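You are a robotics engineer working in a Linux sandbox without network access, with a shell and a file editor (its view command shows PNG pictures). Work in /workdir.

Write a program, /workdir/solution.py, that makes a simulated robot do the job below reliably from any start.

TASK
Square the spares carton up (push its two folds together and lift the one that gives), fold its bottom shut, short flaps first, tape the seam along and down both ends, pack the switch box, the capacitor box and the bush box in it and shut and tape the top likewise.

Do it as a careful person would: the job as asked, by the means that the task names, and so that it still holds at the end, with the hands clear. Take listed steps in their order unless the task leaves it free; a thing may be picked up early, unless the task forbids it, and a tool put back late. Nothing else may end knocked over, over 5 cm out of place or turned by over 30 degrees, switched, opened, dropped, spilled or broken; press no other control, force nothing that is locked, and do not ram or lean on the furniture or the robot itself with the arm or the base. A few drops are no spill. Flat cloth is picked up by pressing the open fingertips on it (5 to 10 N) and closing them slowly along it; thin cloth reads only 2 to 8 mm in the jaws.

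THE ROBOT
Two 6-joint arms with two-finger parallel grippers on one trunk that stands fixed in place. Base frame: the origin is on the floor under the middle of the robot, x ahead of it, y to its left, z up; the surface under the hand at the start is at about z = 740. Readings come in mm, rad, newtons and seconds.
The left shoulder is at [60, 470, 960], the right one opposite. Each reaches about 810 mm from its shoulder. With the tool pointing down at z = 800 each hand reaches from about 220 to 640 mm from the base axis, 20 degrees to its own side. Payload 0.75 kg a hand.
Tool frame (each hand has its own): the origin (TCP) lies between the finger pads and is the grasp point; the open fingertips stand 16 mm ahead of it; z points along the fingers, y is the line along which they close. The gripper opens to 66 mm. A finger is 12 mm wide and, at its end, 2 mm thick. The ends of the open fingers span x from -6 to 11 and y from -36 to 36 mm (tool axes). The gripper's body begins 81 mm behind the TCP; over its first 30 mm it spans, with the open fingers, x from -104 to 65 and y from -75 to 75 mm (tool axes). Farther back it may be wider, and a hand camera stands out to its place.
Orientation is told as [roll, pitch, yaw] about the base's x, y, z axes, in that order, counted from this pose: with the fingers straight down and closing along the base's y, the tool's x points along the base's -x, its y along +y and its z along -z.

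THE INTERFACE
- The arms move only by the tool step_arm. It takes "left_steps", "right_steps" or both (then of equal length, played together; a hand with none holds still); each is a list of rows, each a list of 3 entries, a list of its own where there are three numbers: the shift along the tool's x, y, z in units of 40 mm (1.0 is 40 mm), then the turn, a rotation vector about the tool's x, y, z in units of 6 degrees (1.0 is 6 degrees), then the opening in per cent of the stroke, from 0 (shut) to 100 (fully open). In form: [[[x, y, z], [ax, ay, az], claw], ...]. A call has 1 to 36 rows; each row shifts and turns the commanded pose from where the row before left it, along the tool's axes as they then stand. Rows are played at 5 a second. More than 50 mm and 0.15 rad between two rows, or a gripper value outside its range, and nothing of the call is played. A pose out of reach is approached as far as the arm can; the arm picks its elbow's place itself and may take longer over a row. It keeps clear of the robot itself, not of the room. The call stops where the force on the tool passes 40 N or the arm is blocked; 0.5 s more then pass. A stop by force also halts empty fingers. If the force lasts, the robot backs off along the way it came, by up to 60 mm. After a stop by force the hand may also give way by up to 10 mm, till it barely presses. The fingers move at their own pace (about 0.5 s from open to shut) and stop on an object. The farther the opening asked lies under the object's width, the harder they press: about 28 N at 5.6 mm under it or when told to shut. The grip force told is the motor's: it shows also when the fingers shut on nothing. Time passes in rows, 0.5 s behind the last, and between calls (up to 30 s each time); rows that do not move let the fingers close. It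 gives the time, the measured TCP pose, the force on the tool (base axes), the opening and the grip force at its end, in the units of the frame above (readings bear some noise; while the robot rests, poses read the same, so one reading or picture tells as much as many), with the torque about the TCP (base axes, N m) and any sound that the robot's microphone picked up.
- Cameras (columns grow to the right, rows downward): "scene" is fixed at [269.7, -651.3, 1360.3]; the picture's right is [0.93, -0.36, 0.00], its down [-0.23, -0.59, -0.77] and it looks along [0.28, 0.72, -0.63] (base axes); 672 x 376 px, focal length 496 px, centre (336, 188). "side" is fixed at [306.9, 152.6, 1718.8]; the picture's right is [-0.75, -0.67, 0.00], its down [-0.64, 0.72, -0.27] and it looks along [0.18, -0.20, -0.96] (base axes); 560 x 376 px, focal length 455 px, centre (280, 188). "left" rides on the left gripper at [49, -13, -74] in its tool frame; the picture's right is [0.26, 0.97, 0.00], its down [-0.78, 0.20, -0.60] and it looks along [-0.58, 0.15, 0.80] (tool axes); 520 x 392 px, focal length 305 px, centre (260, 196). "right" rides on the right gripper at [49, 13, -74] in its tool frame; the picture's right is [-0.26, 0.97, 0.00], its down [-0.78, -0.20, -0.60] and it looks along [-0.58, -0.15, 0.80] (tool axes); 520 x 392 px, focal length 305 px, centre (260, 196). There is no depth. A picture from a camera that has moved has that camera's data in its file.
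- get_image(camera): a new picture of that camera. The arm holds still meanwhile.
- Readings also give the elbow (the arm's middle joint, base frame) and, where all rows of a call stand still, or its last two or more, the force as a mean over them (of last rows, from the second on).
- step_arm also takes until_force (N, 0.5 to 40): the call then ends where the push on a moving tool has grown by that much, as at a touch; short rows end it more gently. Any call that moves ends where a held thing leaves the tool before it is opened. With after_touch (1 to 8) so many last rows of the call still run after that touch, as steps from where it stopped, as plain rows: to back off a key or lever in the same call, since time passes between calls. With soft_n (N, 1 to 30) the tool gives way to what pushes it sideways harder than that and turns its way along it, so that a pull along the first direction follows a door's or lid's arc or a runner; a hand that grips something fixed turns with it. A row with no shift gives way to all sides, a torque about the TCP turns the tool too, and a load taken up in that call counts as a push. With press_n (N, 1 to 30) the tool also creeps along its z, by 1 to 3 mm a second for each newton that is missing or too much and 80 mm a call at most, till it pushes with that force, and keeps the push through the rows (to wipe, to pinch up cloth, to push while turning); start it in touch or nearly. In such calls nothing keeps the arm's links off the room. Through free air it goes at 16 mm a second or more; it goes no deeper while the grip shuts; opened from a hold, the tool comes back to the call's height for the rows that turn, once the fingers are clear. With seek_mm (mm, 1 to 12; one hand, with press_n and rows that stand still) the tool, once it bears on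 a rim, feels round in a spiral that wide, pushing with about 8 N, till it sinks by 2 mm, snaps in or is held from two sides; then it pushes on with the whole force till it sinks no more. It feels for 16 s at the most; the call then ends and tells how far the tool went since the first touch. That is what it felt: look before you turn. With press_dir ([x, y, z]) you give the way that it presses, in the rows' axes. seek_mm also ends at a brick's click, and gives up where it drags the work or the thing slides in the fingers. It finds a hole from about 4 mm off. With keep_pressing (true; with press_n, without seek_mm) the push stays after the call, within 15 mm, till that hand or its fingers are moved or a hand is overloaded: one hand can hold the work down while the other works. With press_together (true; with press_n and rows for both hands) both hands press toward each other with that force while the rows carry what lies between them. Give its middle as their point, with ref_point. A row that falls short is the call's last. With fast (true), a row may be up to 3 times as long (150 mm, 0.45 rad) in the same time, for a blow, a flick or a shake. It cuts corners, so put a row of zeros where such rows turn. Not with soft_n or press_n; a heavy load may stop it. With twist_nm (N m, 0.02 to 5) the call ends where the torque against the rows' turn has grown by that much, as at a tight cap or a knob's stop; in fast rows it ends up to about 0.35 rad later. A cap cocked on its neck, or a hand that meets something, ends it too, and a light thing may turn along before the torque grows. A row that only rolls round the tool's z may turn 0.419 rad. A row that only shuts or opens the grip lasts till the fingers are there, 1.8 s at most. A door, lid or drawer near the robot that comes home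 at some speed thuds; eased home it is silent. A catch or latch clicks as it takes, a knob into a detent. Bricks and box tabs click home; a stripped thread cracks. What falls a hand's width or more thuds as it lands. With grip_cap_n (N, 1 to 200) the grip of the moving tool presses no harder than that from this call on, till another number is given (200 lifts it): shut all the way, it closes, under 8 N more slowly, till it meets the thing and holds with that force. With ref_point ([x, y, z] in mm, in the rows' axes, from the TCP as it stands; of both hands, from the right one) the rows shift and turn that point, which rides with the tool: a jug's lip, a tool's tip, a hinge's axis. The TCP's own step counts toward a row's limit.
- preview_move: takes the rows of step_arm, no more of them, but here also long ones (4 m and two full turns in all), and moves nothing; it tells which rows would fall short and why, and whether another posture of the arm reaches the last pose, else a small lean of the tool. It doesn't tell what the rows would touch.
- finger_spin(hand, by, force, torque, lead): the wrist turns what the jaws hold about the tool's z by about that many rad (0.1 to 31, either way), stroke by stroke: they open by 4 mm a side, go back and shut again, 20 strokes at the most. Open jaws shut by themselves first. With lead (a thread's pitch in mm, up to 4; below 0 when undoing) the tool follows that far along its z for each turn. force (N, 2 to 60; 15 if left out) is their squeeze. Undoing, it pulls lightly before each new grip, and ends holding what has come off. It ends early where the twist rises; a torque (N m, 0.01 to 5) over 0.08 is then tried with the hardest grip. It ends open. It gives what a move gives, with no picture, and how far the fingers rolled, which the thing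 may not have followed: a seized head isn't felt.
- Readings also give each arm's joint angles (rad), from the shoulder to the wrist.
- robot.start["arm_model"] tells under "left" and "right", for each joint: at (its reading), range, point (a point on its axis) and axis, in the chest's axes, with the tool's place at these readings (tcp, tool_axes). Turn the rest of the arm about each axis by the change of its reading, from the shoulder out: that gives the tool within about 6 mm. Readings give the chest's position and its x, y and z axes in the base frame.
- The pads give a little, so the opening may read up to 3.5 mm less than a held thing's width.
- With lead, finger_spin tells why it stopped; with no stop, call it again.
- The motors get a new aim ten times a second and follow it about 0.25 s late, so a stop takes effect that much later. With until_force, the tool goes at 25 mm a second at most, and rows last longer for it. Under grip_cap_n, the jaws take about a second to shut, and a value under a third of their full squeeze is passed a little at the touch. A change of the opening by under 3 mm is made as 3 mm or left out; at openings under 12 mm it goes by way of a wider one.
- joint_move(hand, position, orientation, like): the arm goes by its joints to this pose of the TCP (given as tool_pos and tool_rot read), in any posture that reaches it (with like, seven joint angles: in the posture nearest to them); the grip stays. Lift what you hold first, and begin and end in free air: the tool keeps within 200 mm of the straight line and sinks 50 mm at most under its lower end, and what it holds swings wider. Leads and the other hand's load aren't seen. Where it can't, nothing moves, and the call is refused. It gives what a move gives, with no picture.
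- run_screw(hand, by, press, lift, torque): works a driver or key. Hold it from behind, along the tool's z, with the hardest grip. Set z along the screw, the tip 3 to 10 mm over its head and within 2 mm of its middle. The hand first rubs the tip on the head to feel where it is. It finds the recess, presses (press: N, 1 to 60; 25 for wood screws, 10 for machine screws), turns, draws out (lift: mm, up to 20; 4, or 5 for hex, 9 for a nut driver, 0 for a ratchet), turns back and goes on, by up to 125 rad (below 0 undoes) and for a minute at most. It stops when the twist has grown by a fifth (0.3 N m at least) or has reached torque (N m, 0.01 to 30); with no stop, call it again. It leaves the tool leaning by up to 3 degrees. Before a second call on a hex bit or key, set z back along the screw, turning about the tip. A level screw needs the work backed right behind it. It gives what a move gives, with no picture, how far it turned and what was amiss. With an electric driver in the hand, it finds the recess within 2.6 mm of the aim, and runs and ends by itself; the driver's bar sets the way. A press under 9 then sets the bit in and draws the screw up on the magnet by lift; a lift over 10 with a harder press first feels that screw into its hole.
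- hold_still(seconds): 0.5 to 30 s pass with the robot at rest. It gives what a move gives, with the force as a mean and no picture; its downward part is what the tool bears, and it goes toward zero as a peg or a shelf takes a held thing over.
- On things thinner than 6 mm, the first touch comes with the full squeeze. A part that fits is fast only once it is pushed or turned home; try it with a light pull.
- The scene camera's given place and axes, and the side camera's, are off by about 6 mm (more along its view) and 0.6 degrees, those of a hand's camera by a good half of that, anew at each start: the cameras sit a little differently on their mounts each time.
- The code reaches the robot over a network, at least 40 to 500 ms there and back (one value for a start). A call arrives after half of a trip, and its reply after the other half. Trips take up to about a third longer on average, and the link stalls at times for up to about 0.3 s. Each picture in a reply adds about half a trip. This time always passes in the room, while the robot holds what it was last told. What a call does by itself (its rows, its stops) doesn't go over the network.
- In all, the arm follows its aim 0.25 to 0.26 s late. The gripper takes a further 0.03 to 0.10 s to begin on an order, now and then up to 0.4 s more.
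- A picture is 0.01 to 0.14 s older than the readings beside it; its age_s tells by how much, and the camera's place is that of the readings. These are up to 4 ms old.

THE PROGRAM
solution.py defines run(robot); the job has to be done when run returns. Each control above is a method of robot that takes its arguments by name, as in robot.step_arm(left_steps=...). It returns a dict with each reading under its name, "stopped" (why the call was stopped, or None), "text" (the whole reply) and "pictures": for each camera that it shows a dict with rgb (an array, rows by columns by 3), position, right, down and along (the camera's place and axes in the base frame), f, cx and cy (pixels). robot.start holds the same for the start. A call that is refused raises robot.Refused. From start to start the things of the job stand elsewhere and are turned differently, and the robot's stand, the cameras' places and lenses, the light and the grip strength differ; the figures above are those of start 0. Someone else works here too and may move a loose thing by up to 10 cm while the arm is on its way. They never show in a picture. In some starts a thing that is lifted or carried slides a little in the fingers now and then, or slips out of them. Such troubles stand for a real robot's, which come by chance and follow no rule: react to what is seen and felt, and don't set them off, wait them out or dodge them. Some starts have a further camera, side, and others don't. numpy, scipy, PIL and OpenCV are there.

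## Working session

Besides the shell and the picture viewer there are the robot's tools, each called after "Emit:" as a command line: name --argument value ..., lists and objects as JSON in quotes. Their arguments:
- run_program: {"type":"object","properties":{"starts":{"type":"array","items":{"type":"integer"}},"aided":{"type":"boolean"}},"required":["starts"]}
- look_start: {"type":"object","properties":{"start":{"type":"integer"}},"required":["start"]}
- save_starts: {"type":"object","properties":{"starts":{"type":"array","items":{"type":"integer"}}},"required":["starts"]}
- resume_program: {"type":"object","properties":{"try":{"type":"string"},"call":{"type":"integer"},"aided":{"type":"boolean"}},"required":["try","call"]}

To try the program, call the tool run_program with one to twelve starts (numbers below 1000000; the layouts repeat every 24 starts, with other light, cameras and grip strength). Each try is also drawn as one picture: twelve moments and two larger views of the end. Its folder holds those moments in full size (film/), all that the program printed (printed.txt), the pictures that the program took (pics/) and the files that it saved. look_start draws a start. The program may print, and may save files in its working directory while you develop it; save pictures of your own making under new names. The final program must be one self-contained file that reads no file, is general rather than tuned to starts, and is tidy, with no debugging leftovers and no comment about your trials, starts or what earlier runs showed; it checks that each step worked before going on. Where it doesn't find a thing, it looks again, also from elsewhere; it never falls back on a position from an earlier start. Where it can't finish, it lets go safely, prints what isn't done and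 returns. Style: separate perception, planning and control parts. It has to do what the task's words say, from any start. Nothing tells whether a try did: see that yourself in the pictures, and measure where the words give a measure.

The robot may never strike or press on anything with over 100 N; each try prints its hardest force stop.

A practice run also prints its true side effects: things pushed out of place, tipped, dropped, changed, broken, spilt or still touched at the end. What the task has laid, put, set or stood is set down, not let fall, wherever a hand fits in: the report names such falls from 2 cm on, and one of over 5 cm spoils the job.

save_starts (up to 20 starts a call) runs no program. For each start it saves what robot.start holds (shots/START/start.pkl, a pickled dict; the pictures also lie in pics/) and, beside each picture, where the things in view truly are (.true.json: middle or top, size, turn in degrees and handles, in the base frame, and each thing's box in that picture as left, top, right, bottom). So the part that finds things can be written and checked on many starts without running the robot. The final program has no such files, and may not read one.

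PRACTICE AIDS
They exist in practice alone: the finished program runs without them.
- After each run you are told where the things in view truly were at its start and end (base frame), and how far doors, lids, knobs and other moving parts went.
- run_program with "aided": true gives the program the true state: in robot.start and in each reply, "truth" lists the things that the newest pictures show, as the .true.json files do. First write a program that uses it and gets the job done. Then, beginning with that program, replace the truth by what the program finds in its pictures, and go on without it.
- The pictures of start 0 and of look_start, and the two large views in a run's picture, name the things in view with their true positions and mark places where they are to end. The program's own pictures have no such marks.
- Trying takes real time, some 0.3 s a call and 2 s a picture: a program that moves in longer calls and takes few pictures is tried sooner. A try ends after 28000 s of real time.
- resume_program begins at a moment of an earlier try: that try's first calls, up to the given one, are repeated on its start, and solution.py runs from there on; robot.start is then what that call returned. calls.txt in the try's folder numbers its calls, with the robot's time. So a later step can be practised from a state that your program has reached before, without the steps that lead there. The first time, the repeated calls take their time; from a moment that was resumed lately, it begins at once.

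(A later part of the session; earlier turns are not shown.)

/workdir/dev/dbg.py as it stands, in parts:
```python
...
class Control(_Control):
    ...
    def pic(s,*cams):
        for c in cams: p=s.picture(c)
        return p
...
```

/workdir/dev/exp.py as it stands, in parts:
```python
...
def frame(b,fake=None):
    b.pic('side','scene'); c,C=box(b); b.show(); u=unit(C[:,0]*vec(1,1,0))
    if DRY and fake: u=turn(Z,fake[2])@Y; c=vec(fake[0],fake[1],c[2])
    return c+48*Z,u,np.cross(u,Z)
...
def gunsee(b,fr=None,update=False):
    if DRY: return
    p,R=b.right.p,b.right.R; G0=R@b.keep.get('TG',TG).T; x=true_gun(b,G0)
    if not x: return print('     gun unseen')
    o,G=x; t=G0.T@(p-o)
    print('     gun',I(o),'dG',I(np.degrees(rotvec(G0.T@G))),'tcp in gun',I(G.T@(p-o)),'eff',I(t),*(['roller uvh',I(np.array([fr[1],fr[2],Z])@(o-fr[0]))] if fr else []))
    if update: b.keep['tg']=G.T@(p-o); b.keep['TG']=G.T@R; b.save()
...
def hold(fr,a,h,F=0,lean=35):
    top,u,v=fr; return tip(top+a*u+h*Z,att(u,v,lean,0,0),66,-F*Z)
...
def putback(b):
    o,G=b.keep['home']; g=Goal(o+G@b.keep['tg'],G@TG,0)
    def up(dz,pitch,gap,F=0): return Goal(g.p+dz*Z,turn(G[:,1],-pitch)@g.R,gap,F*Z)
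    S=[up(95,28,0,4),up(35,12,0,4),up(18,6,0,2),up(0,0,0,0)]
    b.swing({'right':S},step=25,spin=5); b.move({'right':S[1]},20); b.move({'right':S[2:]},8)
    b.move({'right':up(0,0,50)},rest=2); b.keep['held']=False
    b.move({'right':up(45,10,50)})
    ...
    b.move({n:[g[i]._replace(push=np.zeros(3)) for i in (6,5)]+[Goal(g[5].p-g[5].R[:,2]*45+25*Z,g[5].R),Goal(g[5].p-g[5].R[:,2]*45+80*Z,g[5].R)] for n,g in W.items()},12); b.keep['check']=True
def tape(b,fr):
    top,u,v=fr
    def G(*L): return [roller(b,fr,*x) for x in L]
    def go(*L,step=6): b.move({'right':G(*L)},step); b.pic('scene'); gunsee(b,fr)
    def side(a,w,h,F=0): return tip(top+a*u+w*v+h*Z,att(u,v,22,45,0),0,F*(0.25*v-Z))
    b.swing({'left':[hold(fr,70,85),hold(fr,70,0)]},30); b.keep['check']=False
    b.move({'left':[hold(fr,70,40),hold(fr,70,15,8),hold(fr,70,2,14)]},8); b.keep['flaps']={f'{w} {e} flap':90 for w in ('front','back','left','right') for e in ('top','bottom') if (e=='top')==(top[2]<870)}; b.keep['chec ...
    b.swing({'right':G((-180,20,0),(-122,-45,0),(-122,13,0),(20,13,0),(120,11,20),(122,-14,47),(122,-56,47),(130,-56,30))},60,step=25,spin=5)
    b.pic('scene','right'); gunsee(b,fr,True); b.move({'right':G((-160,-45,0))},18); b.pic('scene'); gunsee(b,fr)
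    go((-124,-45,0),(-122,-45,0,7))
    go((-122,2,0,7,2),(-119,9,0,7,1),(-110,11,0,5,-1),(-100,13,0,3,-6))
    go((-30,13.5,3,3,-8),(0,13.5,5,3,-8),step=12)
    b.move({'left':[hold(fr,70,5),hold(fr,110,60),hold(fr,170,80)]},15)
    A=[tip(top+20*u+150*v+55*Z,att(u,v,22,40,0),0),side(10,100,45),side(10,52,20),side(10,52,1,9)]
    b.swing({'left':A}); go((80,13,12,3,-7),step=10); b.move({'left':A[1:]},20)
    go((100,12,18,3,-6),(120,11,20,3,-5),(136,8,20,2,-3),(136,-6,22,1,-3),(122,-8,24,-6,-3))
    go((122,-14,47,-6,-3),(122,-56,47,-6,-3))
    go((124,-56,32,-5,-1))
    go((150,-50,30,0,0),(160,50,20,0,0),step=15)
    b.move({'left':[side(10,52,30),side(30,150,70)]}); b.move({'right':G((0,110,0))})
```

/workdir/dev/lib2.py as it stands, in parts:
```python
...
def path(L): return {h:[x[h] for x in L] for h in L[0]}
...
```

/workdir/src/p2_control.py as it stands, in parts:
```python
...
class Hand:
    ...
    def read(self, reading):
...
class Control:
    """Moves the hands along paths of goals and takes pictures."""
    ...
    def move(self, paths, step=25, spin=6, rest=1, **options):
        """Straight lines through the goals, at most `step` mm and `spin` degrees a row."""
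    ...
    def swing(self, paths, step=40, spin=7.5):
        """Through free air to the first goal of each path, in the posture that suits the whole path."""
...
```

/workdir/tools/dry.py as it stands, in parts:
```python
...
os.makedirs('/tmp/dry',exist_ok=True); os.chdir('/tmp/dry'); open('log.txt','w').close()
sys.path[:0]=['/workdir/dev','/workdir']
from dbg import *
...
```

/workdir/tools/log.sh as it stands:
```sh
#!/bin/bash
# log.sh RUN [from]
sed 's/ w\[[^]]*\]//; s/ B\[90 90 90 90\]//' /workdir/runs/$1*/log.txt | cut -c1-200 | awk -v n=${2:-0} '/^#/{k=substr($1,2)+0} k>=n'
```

```bash
cd /workdir; tools/log.sh 058 | sed 's/ a[0-9]* B\[[^]]*\]//; s/ T\[.*//; s/ || \[375 -12[45] 790\] y55//'
```

```text
#337 819s || [374 -124 790] y55 a90
#338 825s |r [428 -400 804] e[-2 -1 0] F[-2 0 1] || [374 -124 790] y55 a90
#339 827s |r [429 -400 760] e[-2 0 1] F[-2 -1 1] || [374 -124 790] y55 a90
#340 831s |r [430 -403 760] e[-1 -3 0] F[-1 -1 2] o22 || [374 -124 790] y55 a90
#342 833s |r [419 -402 783] e[-4 -2 -1] F[3 0 -6] o22
     gun [612 -407 780] dG [-5 11 2] tcp in gun [-190 29 -15] eff [-191 22 20]
#344 835s |r [400 -403 803] e[-5 -1 -1] F[3 1 -7] o22
     gun [592 -406 817] dG [-2 13 3] tcp in gun [-190 28 -15] eff [-189 20 29]
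#346 837s |r [400 -403 803] e[-5 -1 -1] F[1 0 -8] o22
#347 839s |r [392 -405 852] e[-3 -2 -2] F[2 0 -6] o22
     gun [576 -406 908] dG [-1 0 2] tcp in gun [-189 26 -13] eff [-190 18 -14]
#350 840s |l [313 -78 934] e[3 1 -2] F[0 2 0]
#351 844s |l [314 -78 860] e[4 1 6] F[-3 8 25] || [374 -125 790] y55
#352 852s |r [547 -232 1048] e[-4 0 0] F[-4 -2 -5] o22 || [374 -125 790] y55
     gun [506 -216 864] dG [1 -1 -2] tcp in gun [-185 35 -7] eff [-184 42 -8] roller uvh [-161 1 26]
#355 854s |r [537 -231 980] e[-1 0 2] F[0 1 -2] o22
     gun [504 -215 795] dG [1 0 0] tcp in gun [-185 36 -7] eff [-185 36 -6] roller uvh [-158 0 -43]
   SOUND heard: rip
#357 857s |r [506 -208 977] e[-1 1 -1] F[8 -1 -4] o22
     gun [479 -197 790] dG [1 0 1] tcp in gun [-186 36 -7] eff [-187 32 -5] roller uvh [-127 1 -48]
   SOUND heard: rip, rip
#359 861s |r [494 -204 1033] e[5 -8 -3] F[9 -1 -2] o22
     gun [467 -199 845] dG [-1 0 2] tcp in gun [-186 36 -8] eff [-187 30 -9] roller uvh [-119 -8 7]
   SOUND heard: snap
#361 865s |r [389 -126 1039] e[-5 4 0] F[4 2 4] o22
     gun [357 -144 853] dG [0 -8 1] tcp in gun [-187 33 -7] eff [-184 30 -34] roller uvh [3 -26 15]
#363 868s |l [231 -21 928] e[3 0 -3] F[1 -4 -1]
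#364 872s |l [448 20 903] e[2 0 -1] F[-3 3 0]
#365 875s |r [304 -67 1038] e[-6 3 -1] F[1 -2 2] o22
     gun [298 -103 853] dG [0 -8 2] tcp in gun [-186 30 -7] eff [-184 23 -32] roller uvh [75 -27 15]
#367 878s |l [402 -64 854] e[3 0 4] F[-3 5 15]
#368 883s |r [242 -24 1008] e[-1 -1 -5] F[-3 2 -2] o23
     gun [260 -69 829] dG [0 -6 -1] tcp in gun [-184 27 -5] eff [-182 31 -25] roller uvh [125 -21 -9]
#370 888s |r [187 16 931] e[-1 0 -3] F[-4 3 0] o23
     gun [257 -73 786] dG [4 -9 0] tcp in gun [-182 27 -3] eff [-179 29 -31] roller uvh [126 -26 -52]
#372 891s |r [216 -4 958] e[-5 3 1] F[-4 7 -3] o23 || [376 -125 790] y55
     gun [251 -69 789] dG [2 -10 -1] tcp in gun [-182 27 -4] eff [-179 31 -34] roller uvh [133 -26 -49]
#374 894s |r [222 -9 1070] e[-1 0 -4] F[0 1 -6] o22 || [376 -125 790] y55
     gun [240 -50 889] dG [0 -5 1] tcp in gun [-185 28 -6] eff [-184 26 -22] roller uvh [152 -17 51]
#376 897s |l [443 27 915] e[4 0 -4] F[5 -4 -1] || [376 -126 790] y55
#377 900s |r [406 -139 1131] e[-1 0 -2] F[-2 -3 -6] o22 || [376 -126 790] y55
#378 907s |r [429 -398 854] e[-4 1 -3] F[0 1 -2] o22 || [376 -126 790] y55
#379 909s |r [428 -397 796] e[-4 1 -1] F[-3 0 -2] o22 || [376 -126 790] y55
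#380 911s |r [431 -397 763] e[-1 2 1] F[-2 -1 2] o22 || [376 -126 790] y55
#381 913s |r [432 -397 762] e[0 1 1] F[-2 0 1] || [376 -126 790] y55
#382 914s |r [431 -398 807] e[-1 0 0] F[2 0 -2] || [376 -126 790] y55
#383 917s |l [331 249 998] e[1 -1 -2] F[2 -3 1] || [376 -126 790] y55
#385 917s || [375 -126 790] y55
```

View /workdir/runs/058_start22/film.png

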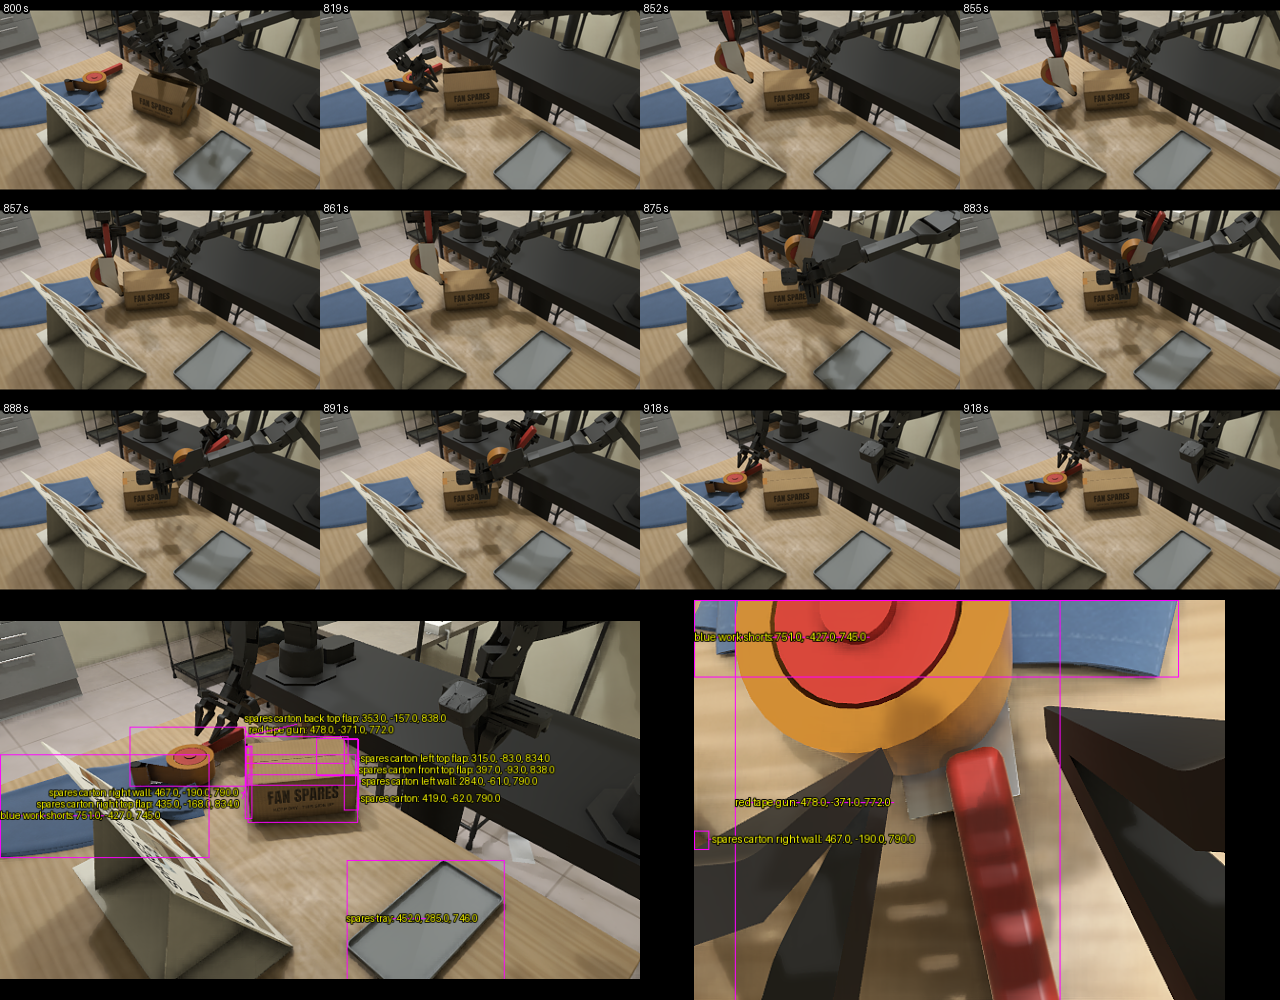

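```bash
cd /workdir
python - <<'E'
s=open('dev/exp.py').read()
s=s.replace("def tape(b,fr):","def tape(b,fr,ready=False):")
s=s.replace("""    b.swing({'left':[hold(fr,70,85),hold(fr,70,0)]},30); b.keep['check']=False
    b.move({'left':[hold(fr,70,40)""","""    if not ready:
      b.swing({'left':[hold(fr,70,85),hold(fr,70,0)]},30); b.keep['check']=False
      b.move({'left':[hold(fr,70,40)""")
s=s.replace("    b.swing({'right':G((-180","      b.swing({'right':G((-180").replace("    b.pic('scene','right'); gunsee(b,fr,True); b.move({'right':G((-160","      b.pic('scene','right'); gunsee(b,fr,True); b.move({'right':G((-160")
s=s.replace("""    go((-122,2,0,7,2),(-119,9,0,7,1),(-110,11,0,5,-1),(-100,13,0,3,-6))
""","""    go((-122,8,0,7,3))
    go((-121,18,0,5,2),(-101,18,0,2,0))
    go((-99,13,0,2,-7))
    go((-70,13,0,3,-7))
""")
open('dev/exp.py','w').write(s)
E
cat > solution.py <<'E'
import sys; sys.path.insert(0,'/workdir/dev')
from exp import *
def run(robot):
    b=Control(robot,'058_start22',355)
    fr=frame(b); tape(b,fr,True); putback(b)
    b.swing({'left':Goal(vec(330,250,1000),np.diag([-1.,1,-1]))}); frame(b)
E
python tools/dry.py 058_start22 355 | cut -c1-200 | grep -v '^#' | grep -v l.finger
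```

```text
Q 387 r.gun|table:-20
Q 388 r.gun|table:-20
```

Emit:
resume_program --try "058_start22" --call 355 --aided true

```text
start 22: the program ran to its end; ended at 923 s after 37 calls; force stops 0; side effects: work shorts was pushed out of place; picture: runs/059_start22/film.png
truly, at the start (base frame, mm): spares carton middle [452.0, 30.0, 742.0], turned -90.0 degrees; switch box middle [537.0, 285.0, 762.0], turned -87.0 degrees; spares carton inside top [410.0, 30.0, 818.0], turned -90.0 degrees; capacitor box middle [367.0, 285.0, 761.0], turned -93.0 degrees; bush box middle [452.0, 285.0, 759.0], turned -90.0 degrees; spares tray middle [452.0, 285.0, 746.0], turned -90.0 degrees; spares carton back bottom flap middle [366.0, -120.0, 751.0], turned to 0.0 degrees (shut 90.0, open 0.0); spares carton front bottom flap middle [366.0, 30.0, 742.0], turned to 0.0 degrees (shut 90.0, open 0.0); spares carton left bottom flap middle [370.0, 65.0, 748.0], turned to 0.0 degrees (shut 90.0, open 0.0); spares carton back wall middle [452.0, -120.0, 751.0], turned to 178.0 degrees (shut 90.0, open 0.0); spares carton left wall middle [452.0, 65.0, 748.0], turned to 2.0 degrees (shut 90.0, open 0.0); spares carton back top flap middle [539.0, -120.0, 751.0], turned to 0.0 degrees (shut 90.0, open 0.0); spares carton front top flap middle [539.0, 30.0, 742.0], turned to 0.0 degrees (shut 90.0, open 0.0); spares carton left top flap middle [535.0, 65.0, 748.0], turned to 0.0 degrees (shut 90.0, open 0.0); leaflet middle [742.0, -45.0, 873.0], turned -90.0 degrees; red tape gun middle [472.0, -375.0, 769.0], turned 0.0 degrees
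truly, at the end (base frame, mm): spares carton middle [419.0, -62.0, 790.0], turned -35.0 degrees; red tape gun middle [477.0, -371.0, 772.0], turned 8.0 degrees; spares carton right wall middle [467.0, -190.0, 790.0], turned to 89.7 degrees (shut 90.0, open 0.0); spares carton right top flap middle [435.0, -168.0, 834.0], turned to 90.0 degrees (shut 90.0, open 0.0); spares carton back wall middle [331.0, -188.0, 790.0], turned to 90.3 degrees (shut 90.0, open 0.0); spares carton back top flap middle [353.0, -157.0, 838.0], turned to 90.2 degrees (shut 90.0, open 0.0); spares tray middle [452.0, 285.0, 746.0], turned -90.0 degrees; spares carton front top flap middle [397.0, -93.0, 838.0], turned to 90.3 degrees (shut 90.0, open 0.0); blue work shorts middle [751.0, -427.0, 745.0], its own corners (two of the hem, then the upper outer ends) [[573.0, -211.0, 742.0], [548.0, -235.0, 743.0], [994.0, -416.0, 751.0], [1000.0, -420.0, 744.0]], the middle of its top edge [957.0, -612.0, 747.0], 51% lying open; spares carton left top flap middle [315.0, -83.0, 834.0], turned to 90.0 degrees (shut 90.0, open 0.0); spares carton left wall middle [284.0, -61.0, 790.0], turned to 89.7 degrees (shut 90.0, open 0.0)
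truly, parts that move: spares carton back bottom flap turns from 90 (shut) to 0 (open) degrees: 0 at the start, 0 to 0 on the way, 0 at the end; spares carton front bottom flap turns from 90 (shut) to 0 (open) degrees: 0 at the start, 0 to 0 on the way, 0 at the end; spares carton left bottom flap turns from 90 (shut) to 0 (open) degrees: 0 at the start, 0 to 0 on the way, 0 at the end; spares carton back wall turns from 90 (shut) to 0 (open) degrees: 178 at the start, 90.3 to 178 on the way, 90.3 at the end; spares carton left wall turns from 90 (shut) to 0 (open) degrees: 2 at the start, 2 to 89.7 on the way, 89.7 at the end; spares carton back top flap turns from 90 (shut) to 0 (open) degrees: 0 at the start, 0 to 90.3 on the way, 90.2 at the end; spares carton front top flap turns from 90 (shut) to 0 (open) degrees: 0 at the start, 0 to 90.3 on the way, 90.3 at the end; spares carton left top flap turns from 90 (shut) to 0 (open) degrees: 0 at the start, 0 to 90 on the way, 90 at the end
```

```bash
cd /workdir; tools/log.sh 059 | sed 's/ a[0-9]* B\[[^]]*\]//; s/ T\[.*//; s/ || \[375 -12[45] 790\] y55//' | cut -c1-230 | tail -80
```

```text
#357 854s || [374 -125 790] y55
   SOUND heard: rip
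#358 858s |r [506 -208 978] e[-1 1 -1] F[8 -1 -4] o22 || [374 -125 790] y55
     gun [476 -198 791] dG [-1 0 1] tcp in gun [-185 37 -8] eff [-186 34 -7] roller uvh [-125 -1 -47]
   SOUND heard: rip, rip
#360 860s |r [500 -199 1036] e[-7 10 5] F[3 -2 -6] o22 || [374 -125 790] y55
     gun [471 -191 848] dG [-3 0 2] tcp in gun [-186 36 -8] eff [-187 30 -11] roller uvh [-117 1 10]
#362 863s |r [486 -194 1043] e[-4 4 2] F[5 2 -2] o22 || [374 -125 790] y55
     gun [455 -183 855] dG [-1 0 1] tcp in gun [-187 35 -8] eff [-188 31 -9] roller uvh [-99 -1 17]
#364 864s |r [485 -194 1038] e[-3 2 2] F[3 0 4] o22 || [374 -125 790] y55
     gun [453 -181 851] dG [0 0 1] tcp in gun [-186 36 -8] eff [-187 33 -8] roller uvh [-97 -1 13]
   SOUND heard: rip
#366 867s |r [460 -175 1038] e[-4 4 2] F[4 1 4] o22 || [374 -125 790] y55
     gun [428 -163 851] dG [0 0 1] tcp in gun [-186 35 -9] eff [-187 32 -9] roller uvh [-66 -1 13]
   SOUND heard: rip, rip
#368 870s |r [389 -126 1040] e[-5 3 1] F[2 2 4] o22 || [374 -125 790] y55
     gun [373 -126 852] dG [1 0 1] tcp in gun [-187 33 -8] eff [-187 29 -8] roller uvh [1 -2 14]
#370 874s |l [231 -21 929] e[3 0 -2] F[2 -6 -1] || [374 -125 790] y55
#371 877s |l [448 21 903] e[2 1 -1] F[-4 3 0] || [374 -125 790] y55
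   SOUND heard: rip, rip
#372 880s |r [303 -67 1039] e[-6 4 0] F[-1 -2 3] o22 || [374 -125 790] y55
     gun [314 -83 852] dG [0 0 2] tcp in gun [-186 29 -8] eff [-187 22 -6] roller uvh [74 -1 14]
#374 883s |l [402 -65 854] e[3 0 5] F[-3 4 15] || [374 -125 790] y55
   SOUND heard: rip, rip
#375 888s |r [240 -24 1009] e[-4 0 -5] F[-4 3 -2] o23
     gun [273 -51 827] dG [-1 2 -1] tcp in gun [-184 27 -7] eff [-184 30 -1] roller uvh [126 2 -11]
   SOUND heard: rip, rip, snap, rip
#377 893s |r [190 12 930] e[3 -4 -4] F[-2 3 -2] o23
     gun [274 -47 777] dG [1 2 -3] tcp in gun [-183 27 -5] eff [-181 38 3] roller uvh [126 6 -61]
   SOUND heard: snap
#379 896s |r [218 -6 959] e[-3 2 1] F[-4 6 -3] o23
     gun [268 -45 785] dG [1 0 -3] tcp in gun [-183 27 -5] eff [-181 36 -4] roller uvh [133 4 -53]
#381 899s |r [221 -9 1071] e[-2 0 -3] F[0 0 -6] o23
     gun [244 -30 886] dG [0 2 -2] tcp in gun [-185 28 -7] eff [-184 34 -2] roller uvh [161 2 48]
#383 902s |l [441 28 915] e[3 2 -4] F[5 -4 -1]
#384 905s |r [405 -138 1131] e[-2 1 -2] F[-4 -3 -6] o22
#385 913s |r [428 -398 853] e[-4 0 -4] F[1 1 -2] o22
#386 914s |r [429 -398 796] e[-4 0 -1] F[-3 -1 -2] o22
#387 917s |r [431 -398 762] e[-1 1 1] F[-2 0 2] o22
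#388 918s |r [431 -399 762] e[-2 -1 0] F[-2 0 0]
#389 920s |r [431 -399 808] e[-2 0 1] F[2 1 -2]
#390 922s |l [332 250 999] e[2 0 -1] F[3 -2 0]
#392 922s
```

View /workdir/runs/059_start22/film.png

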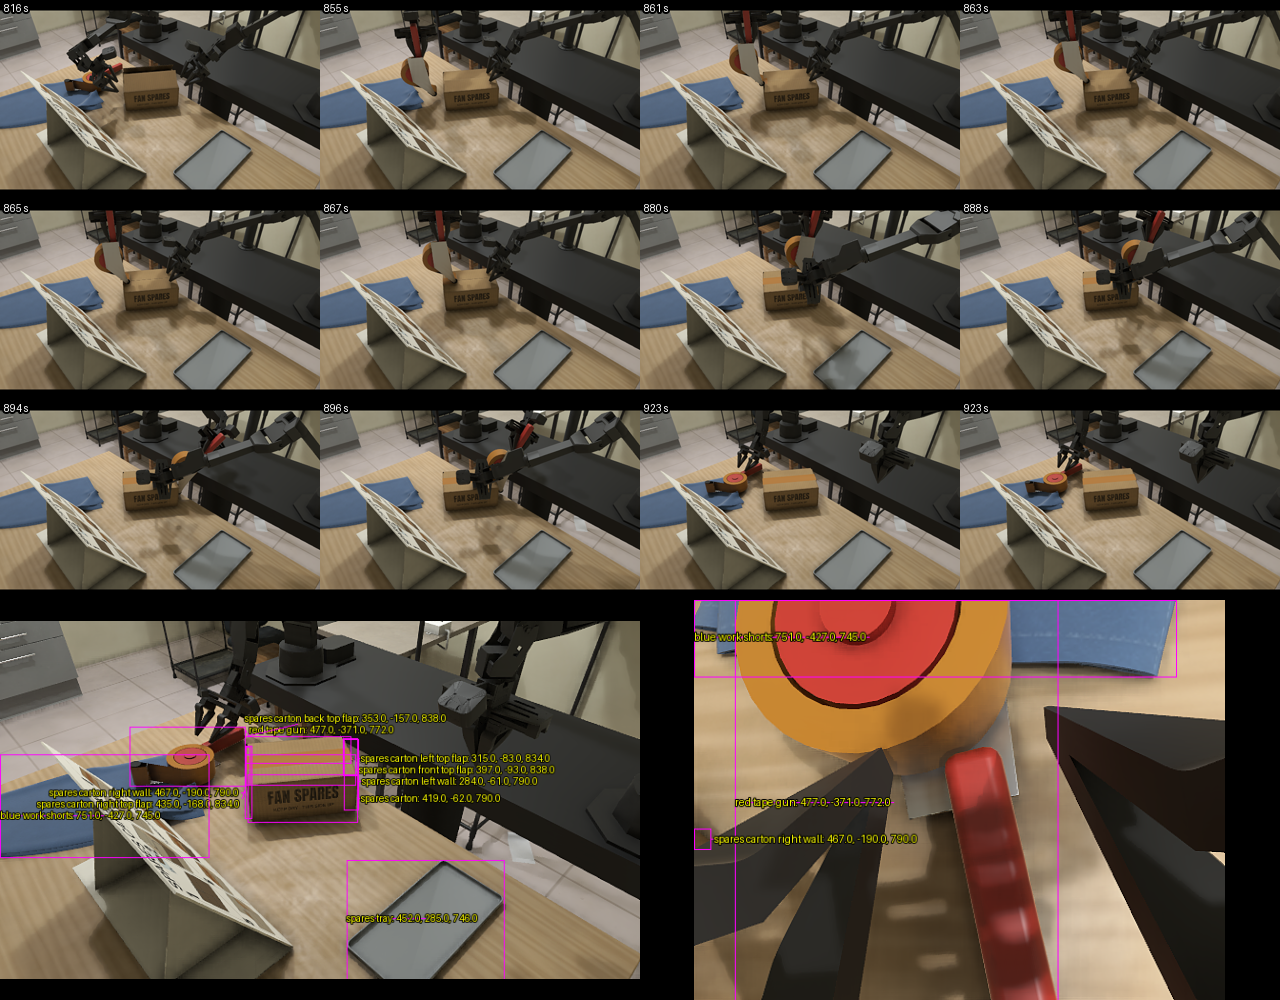

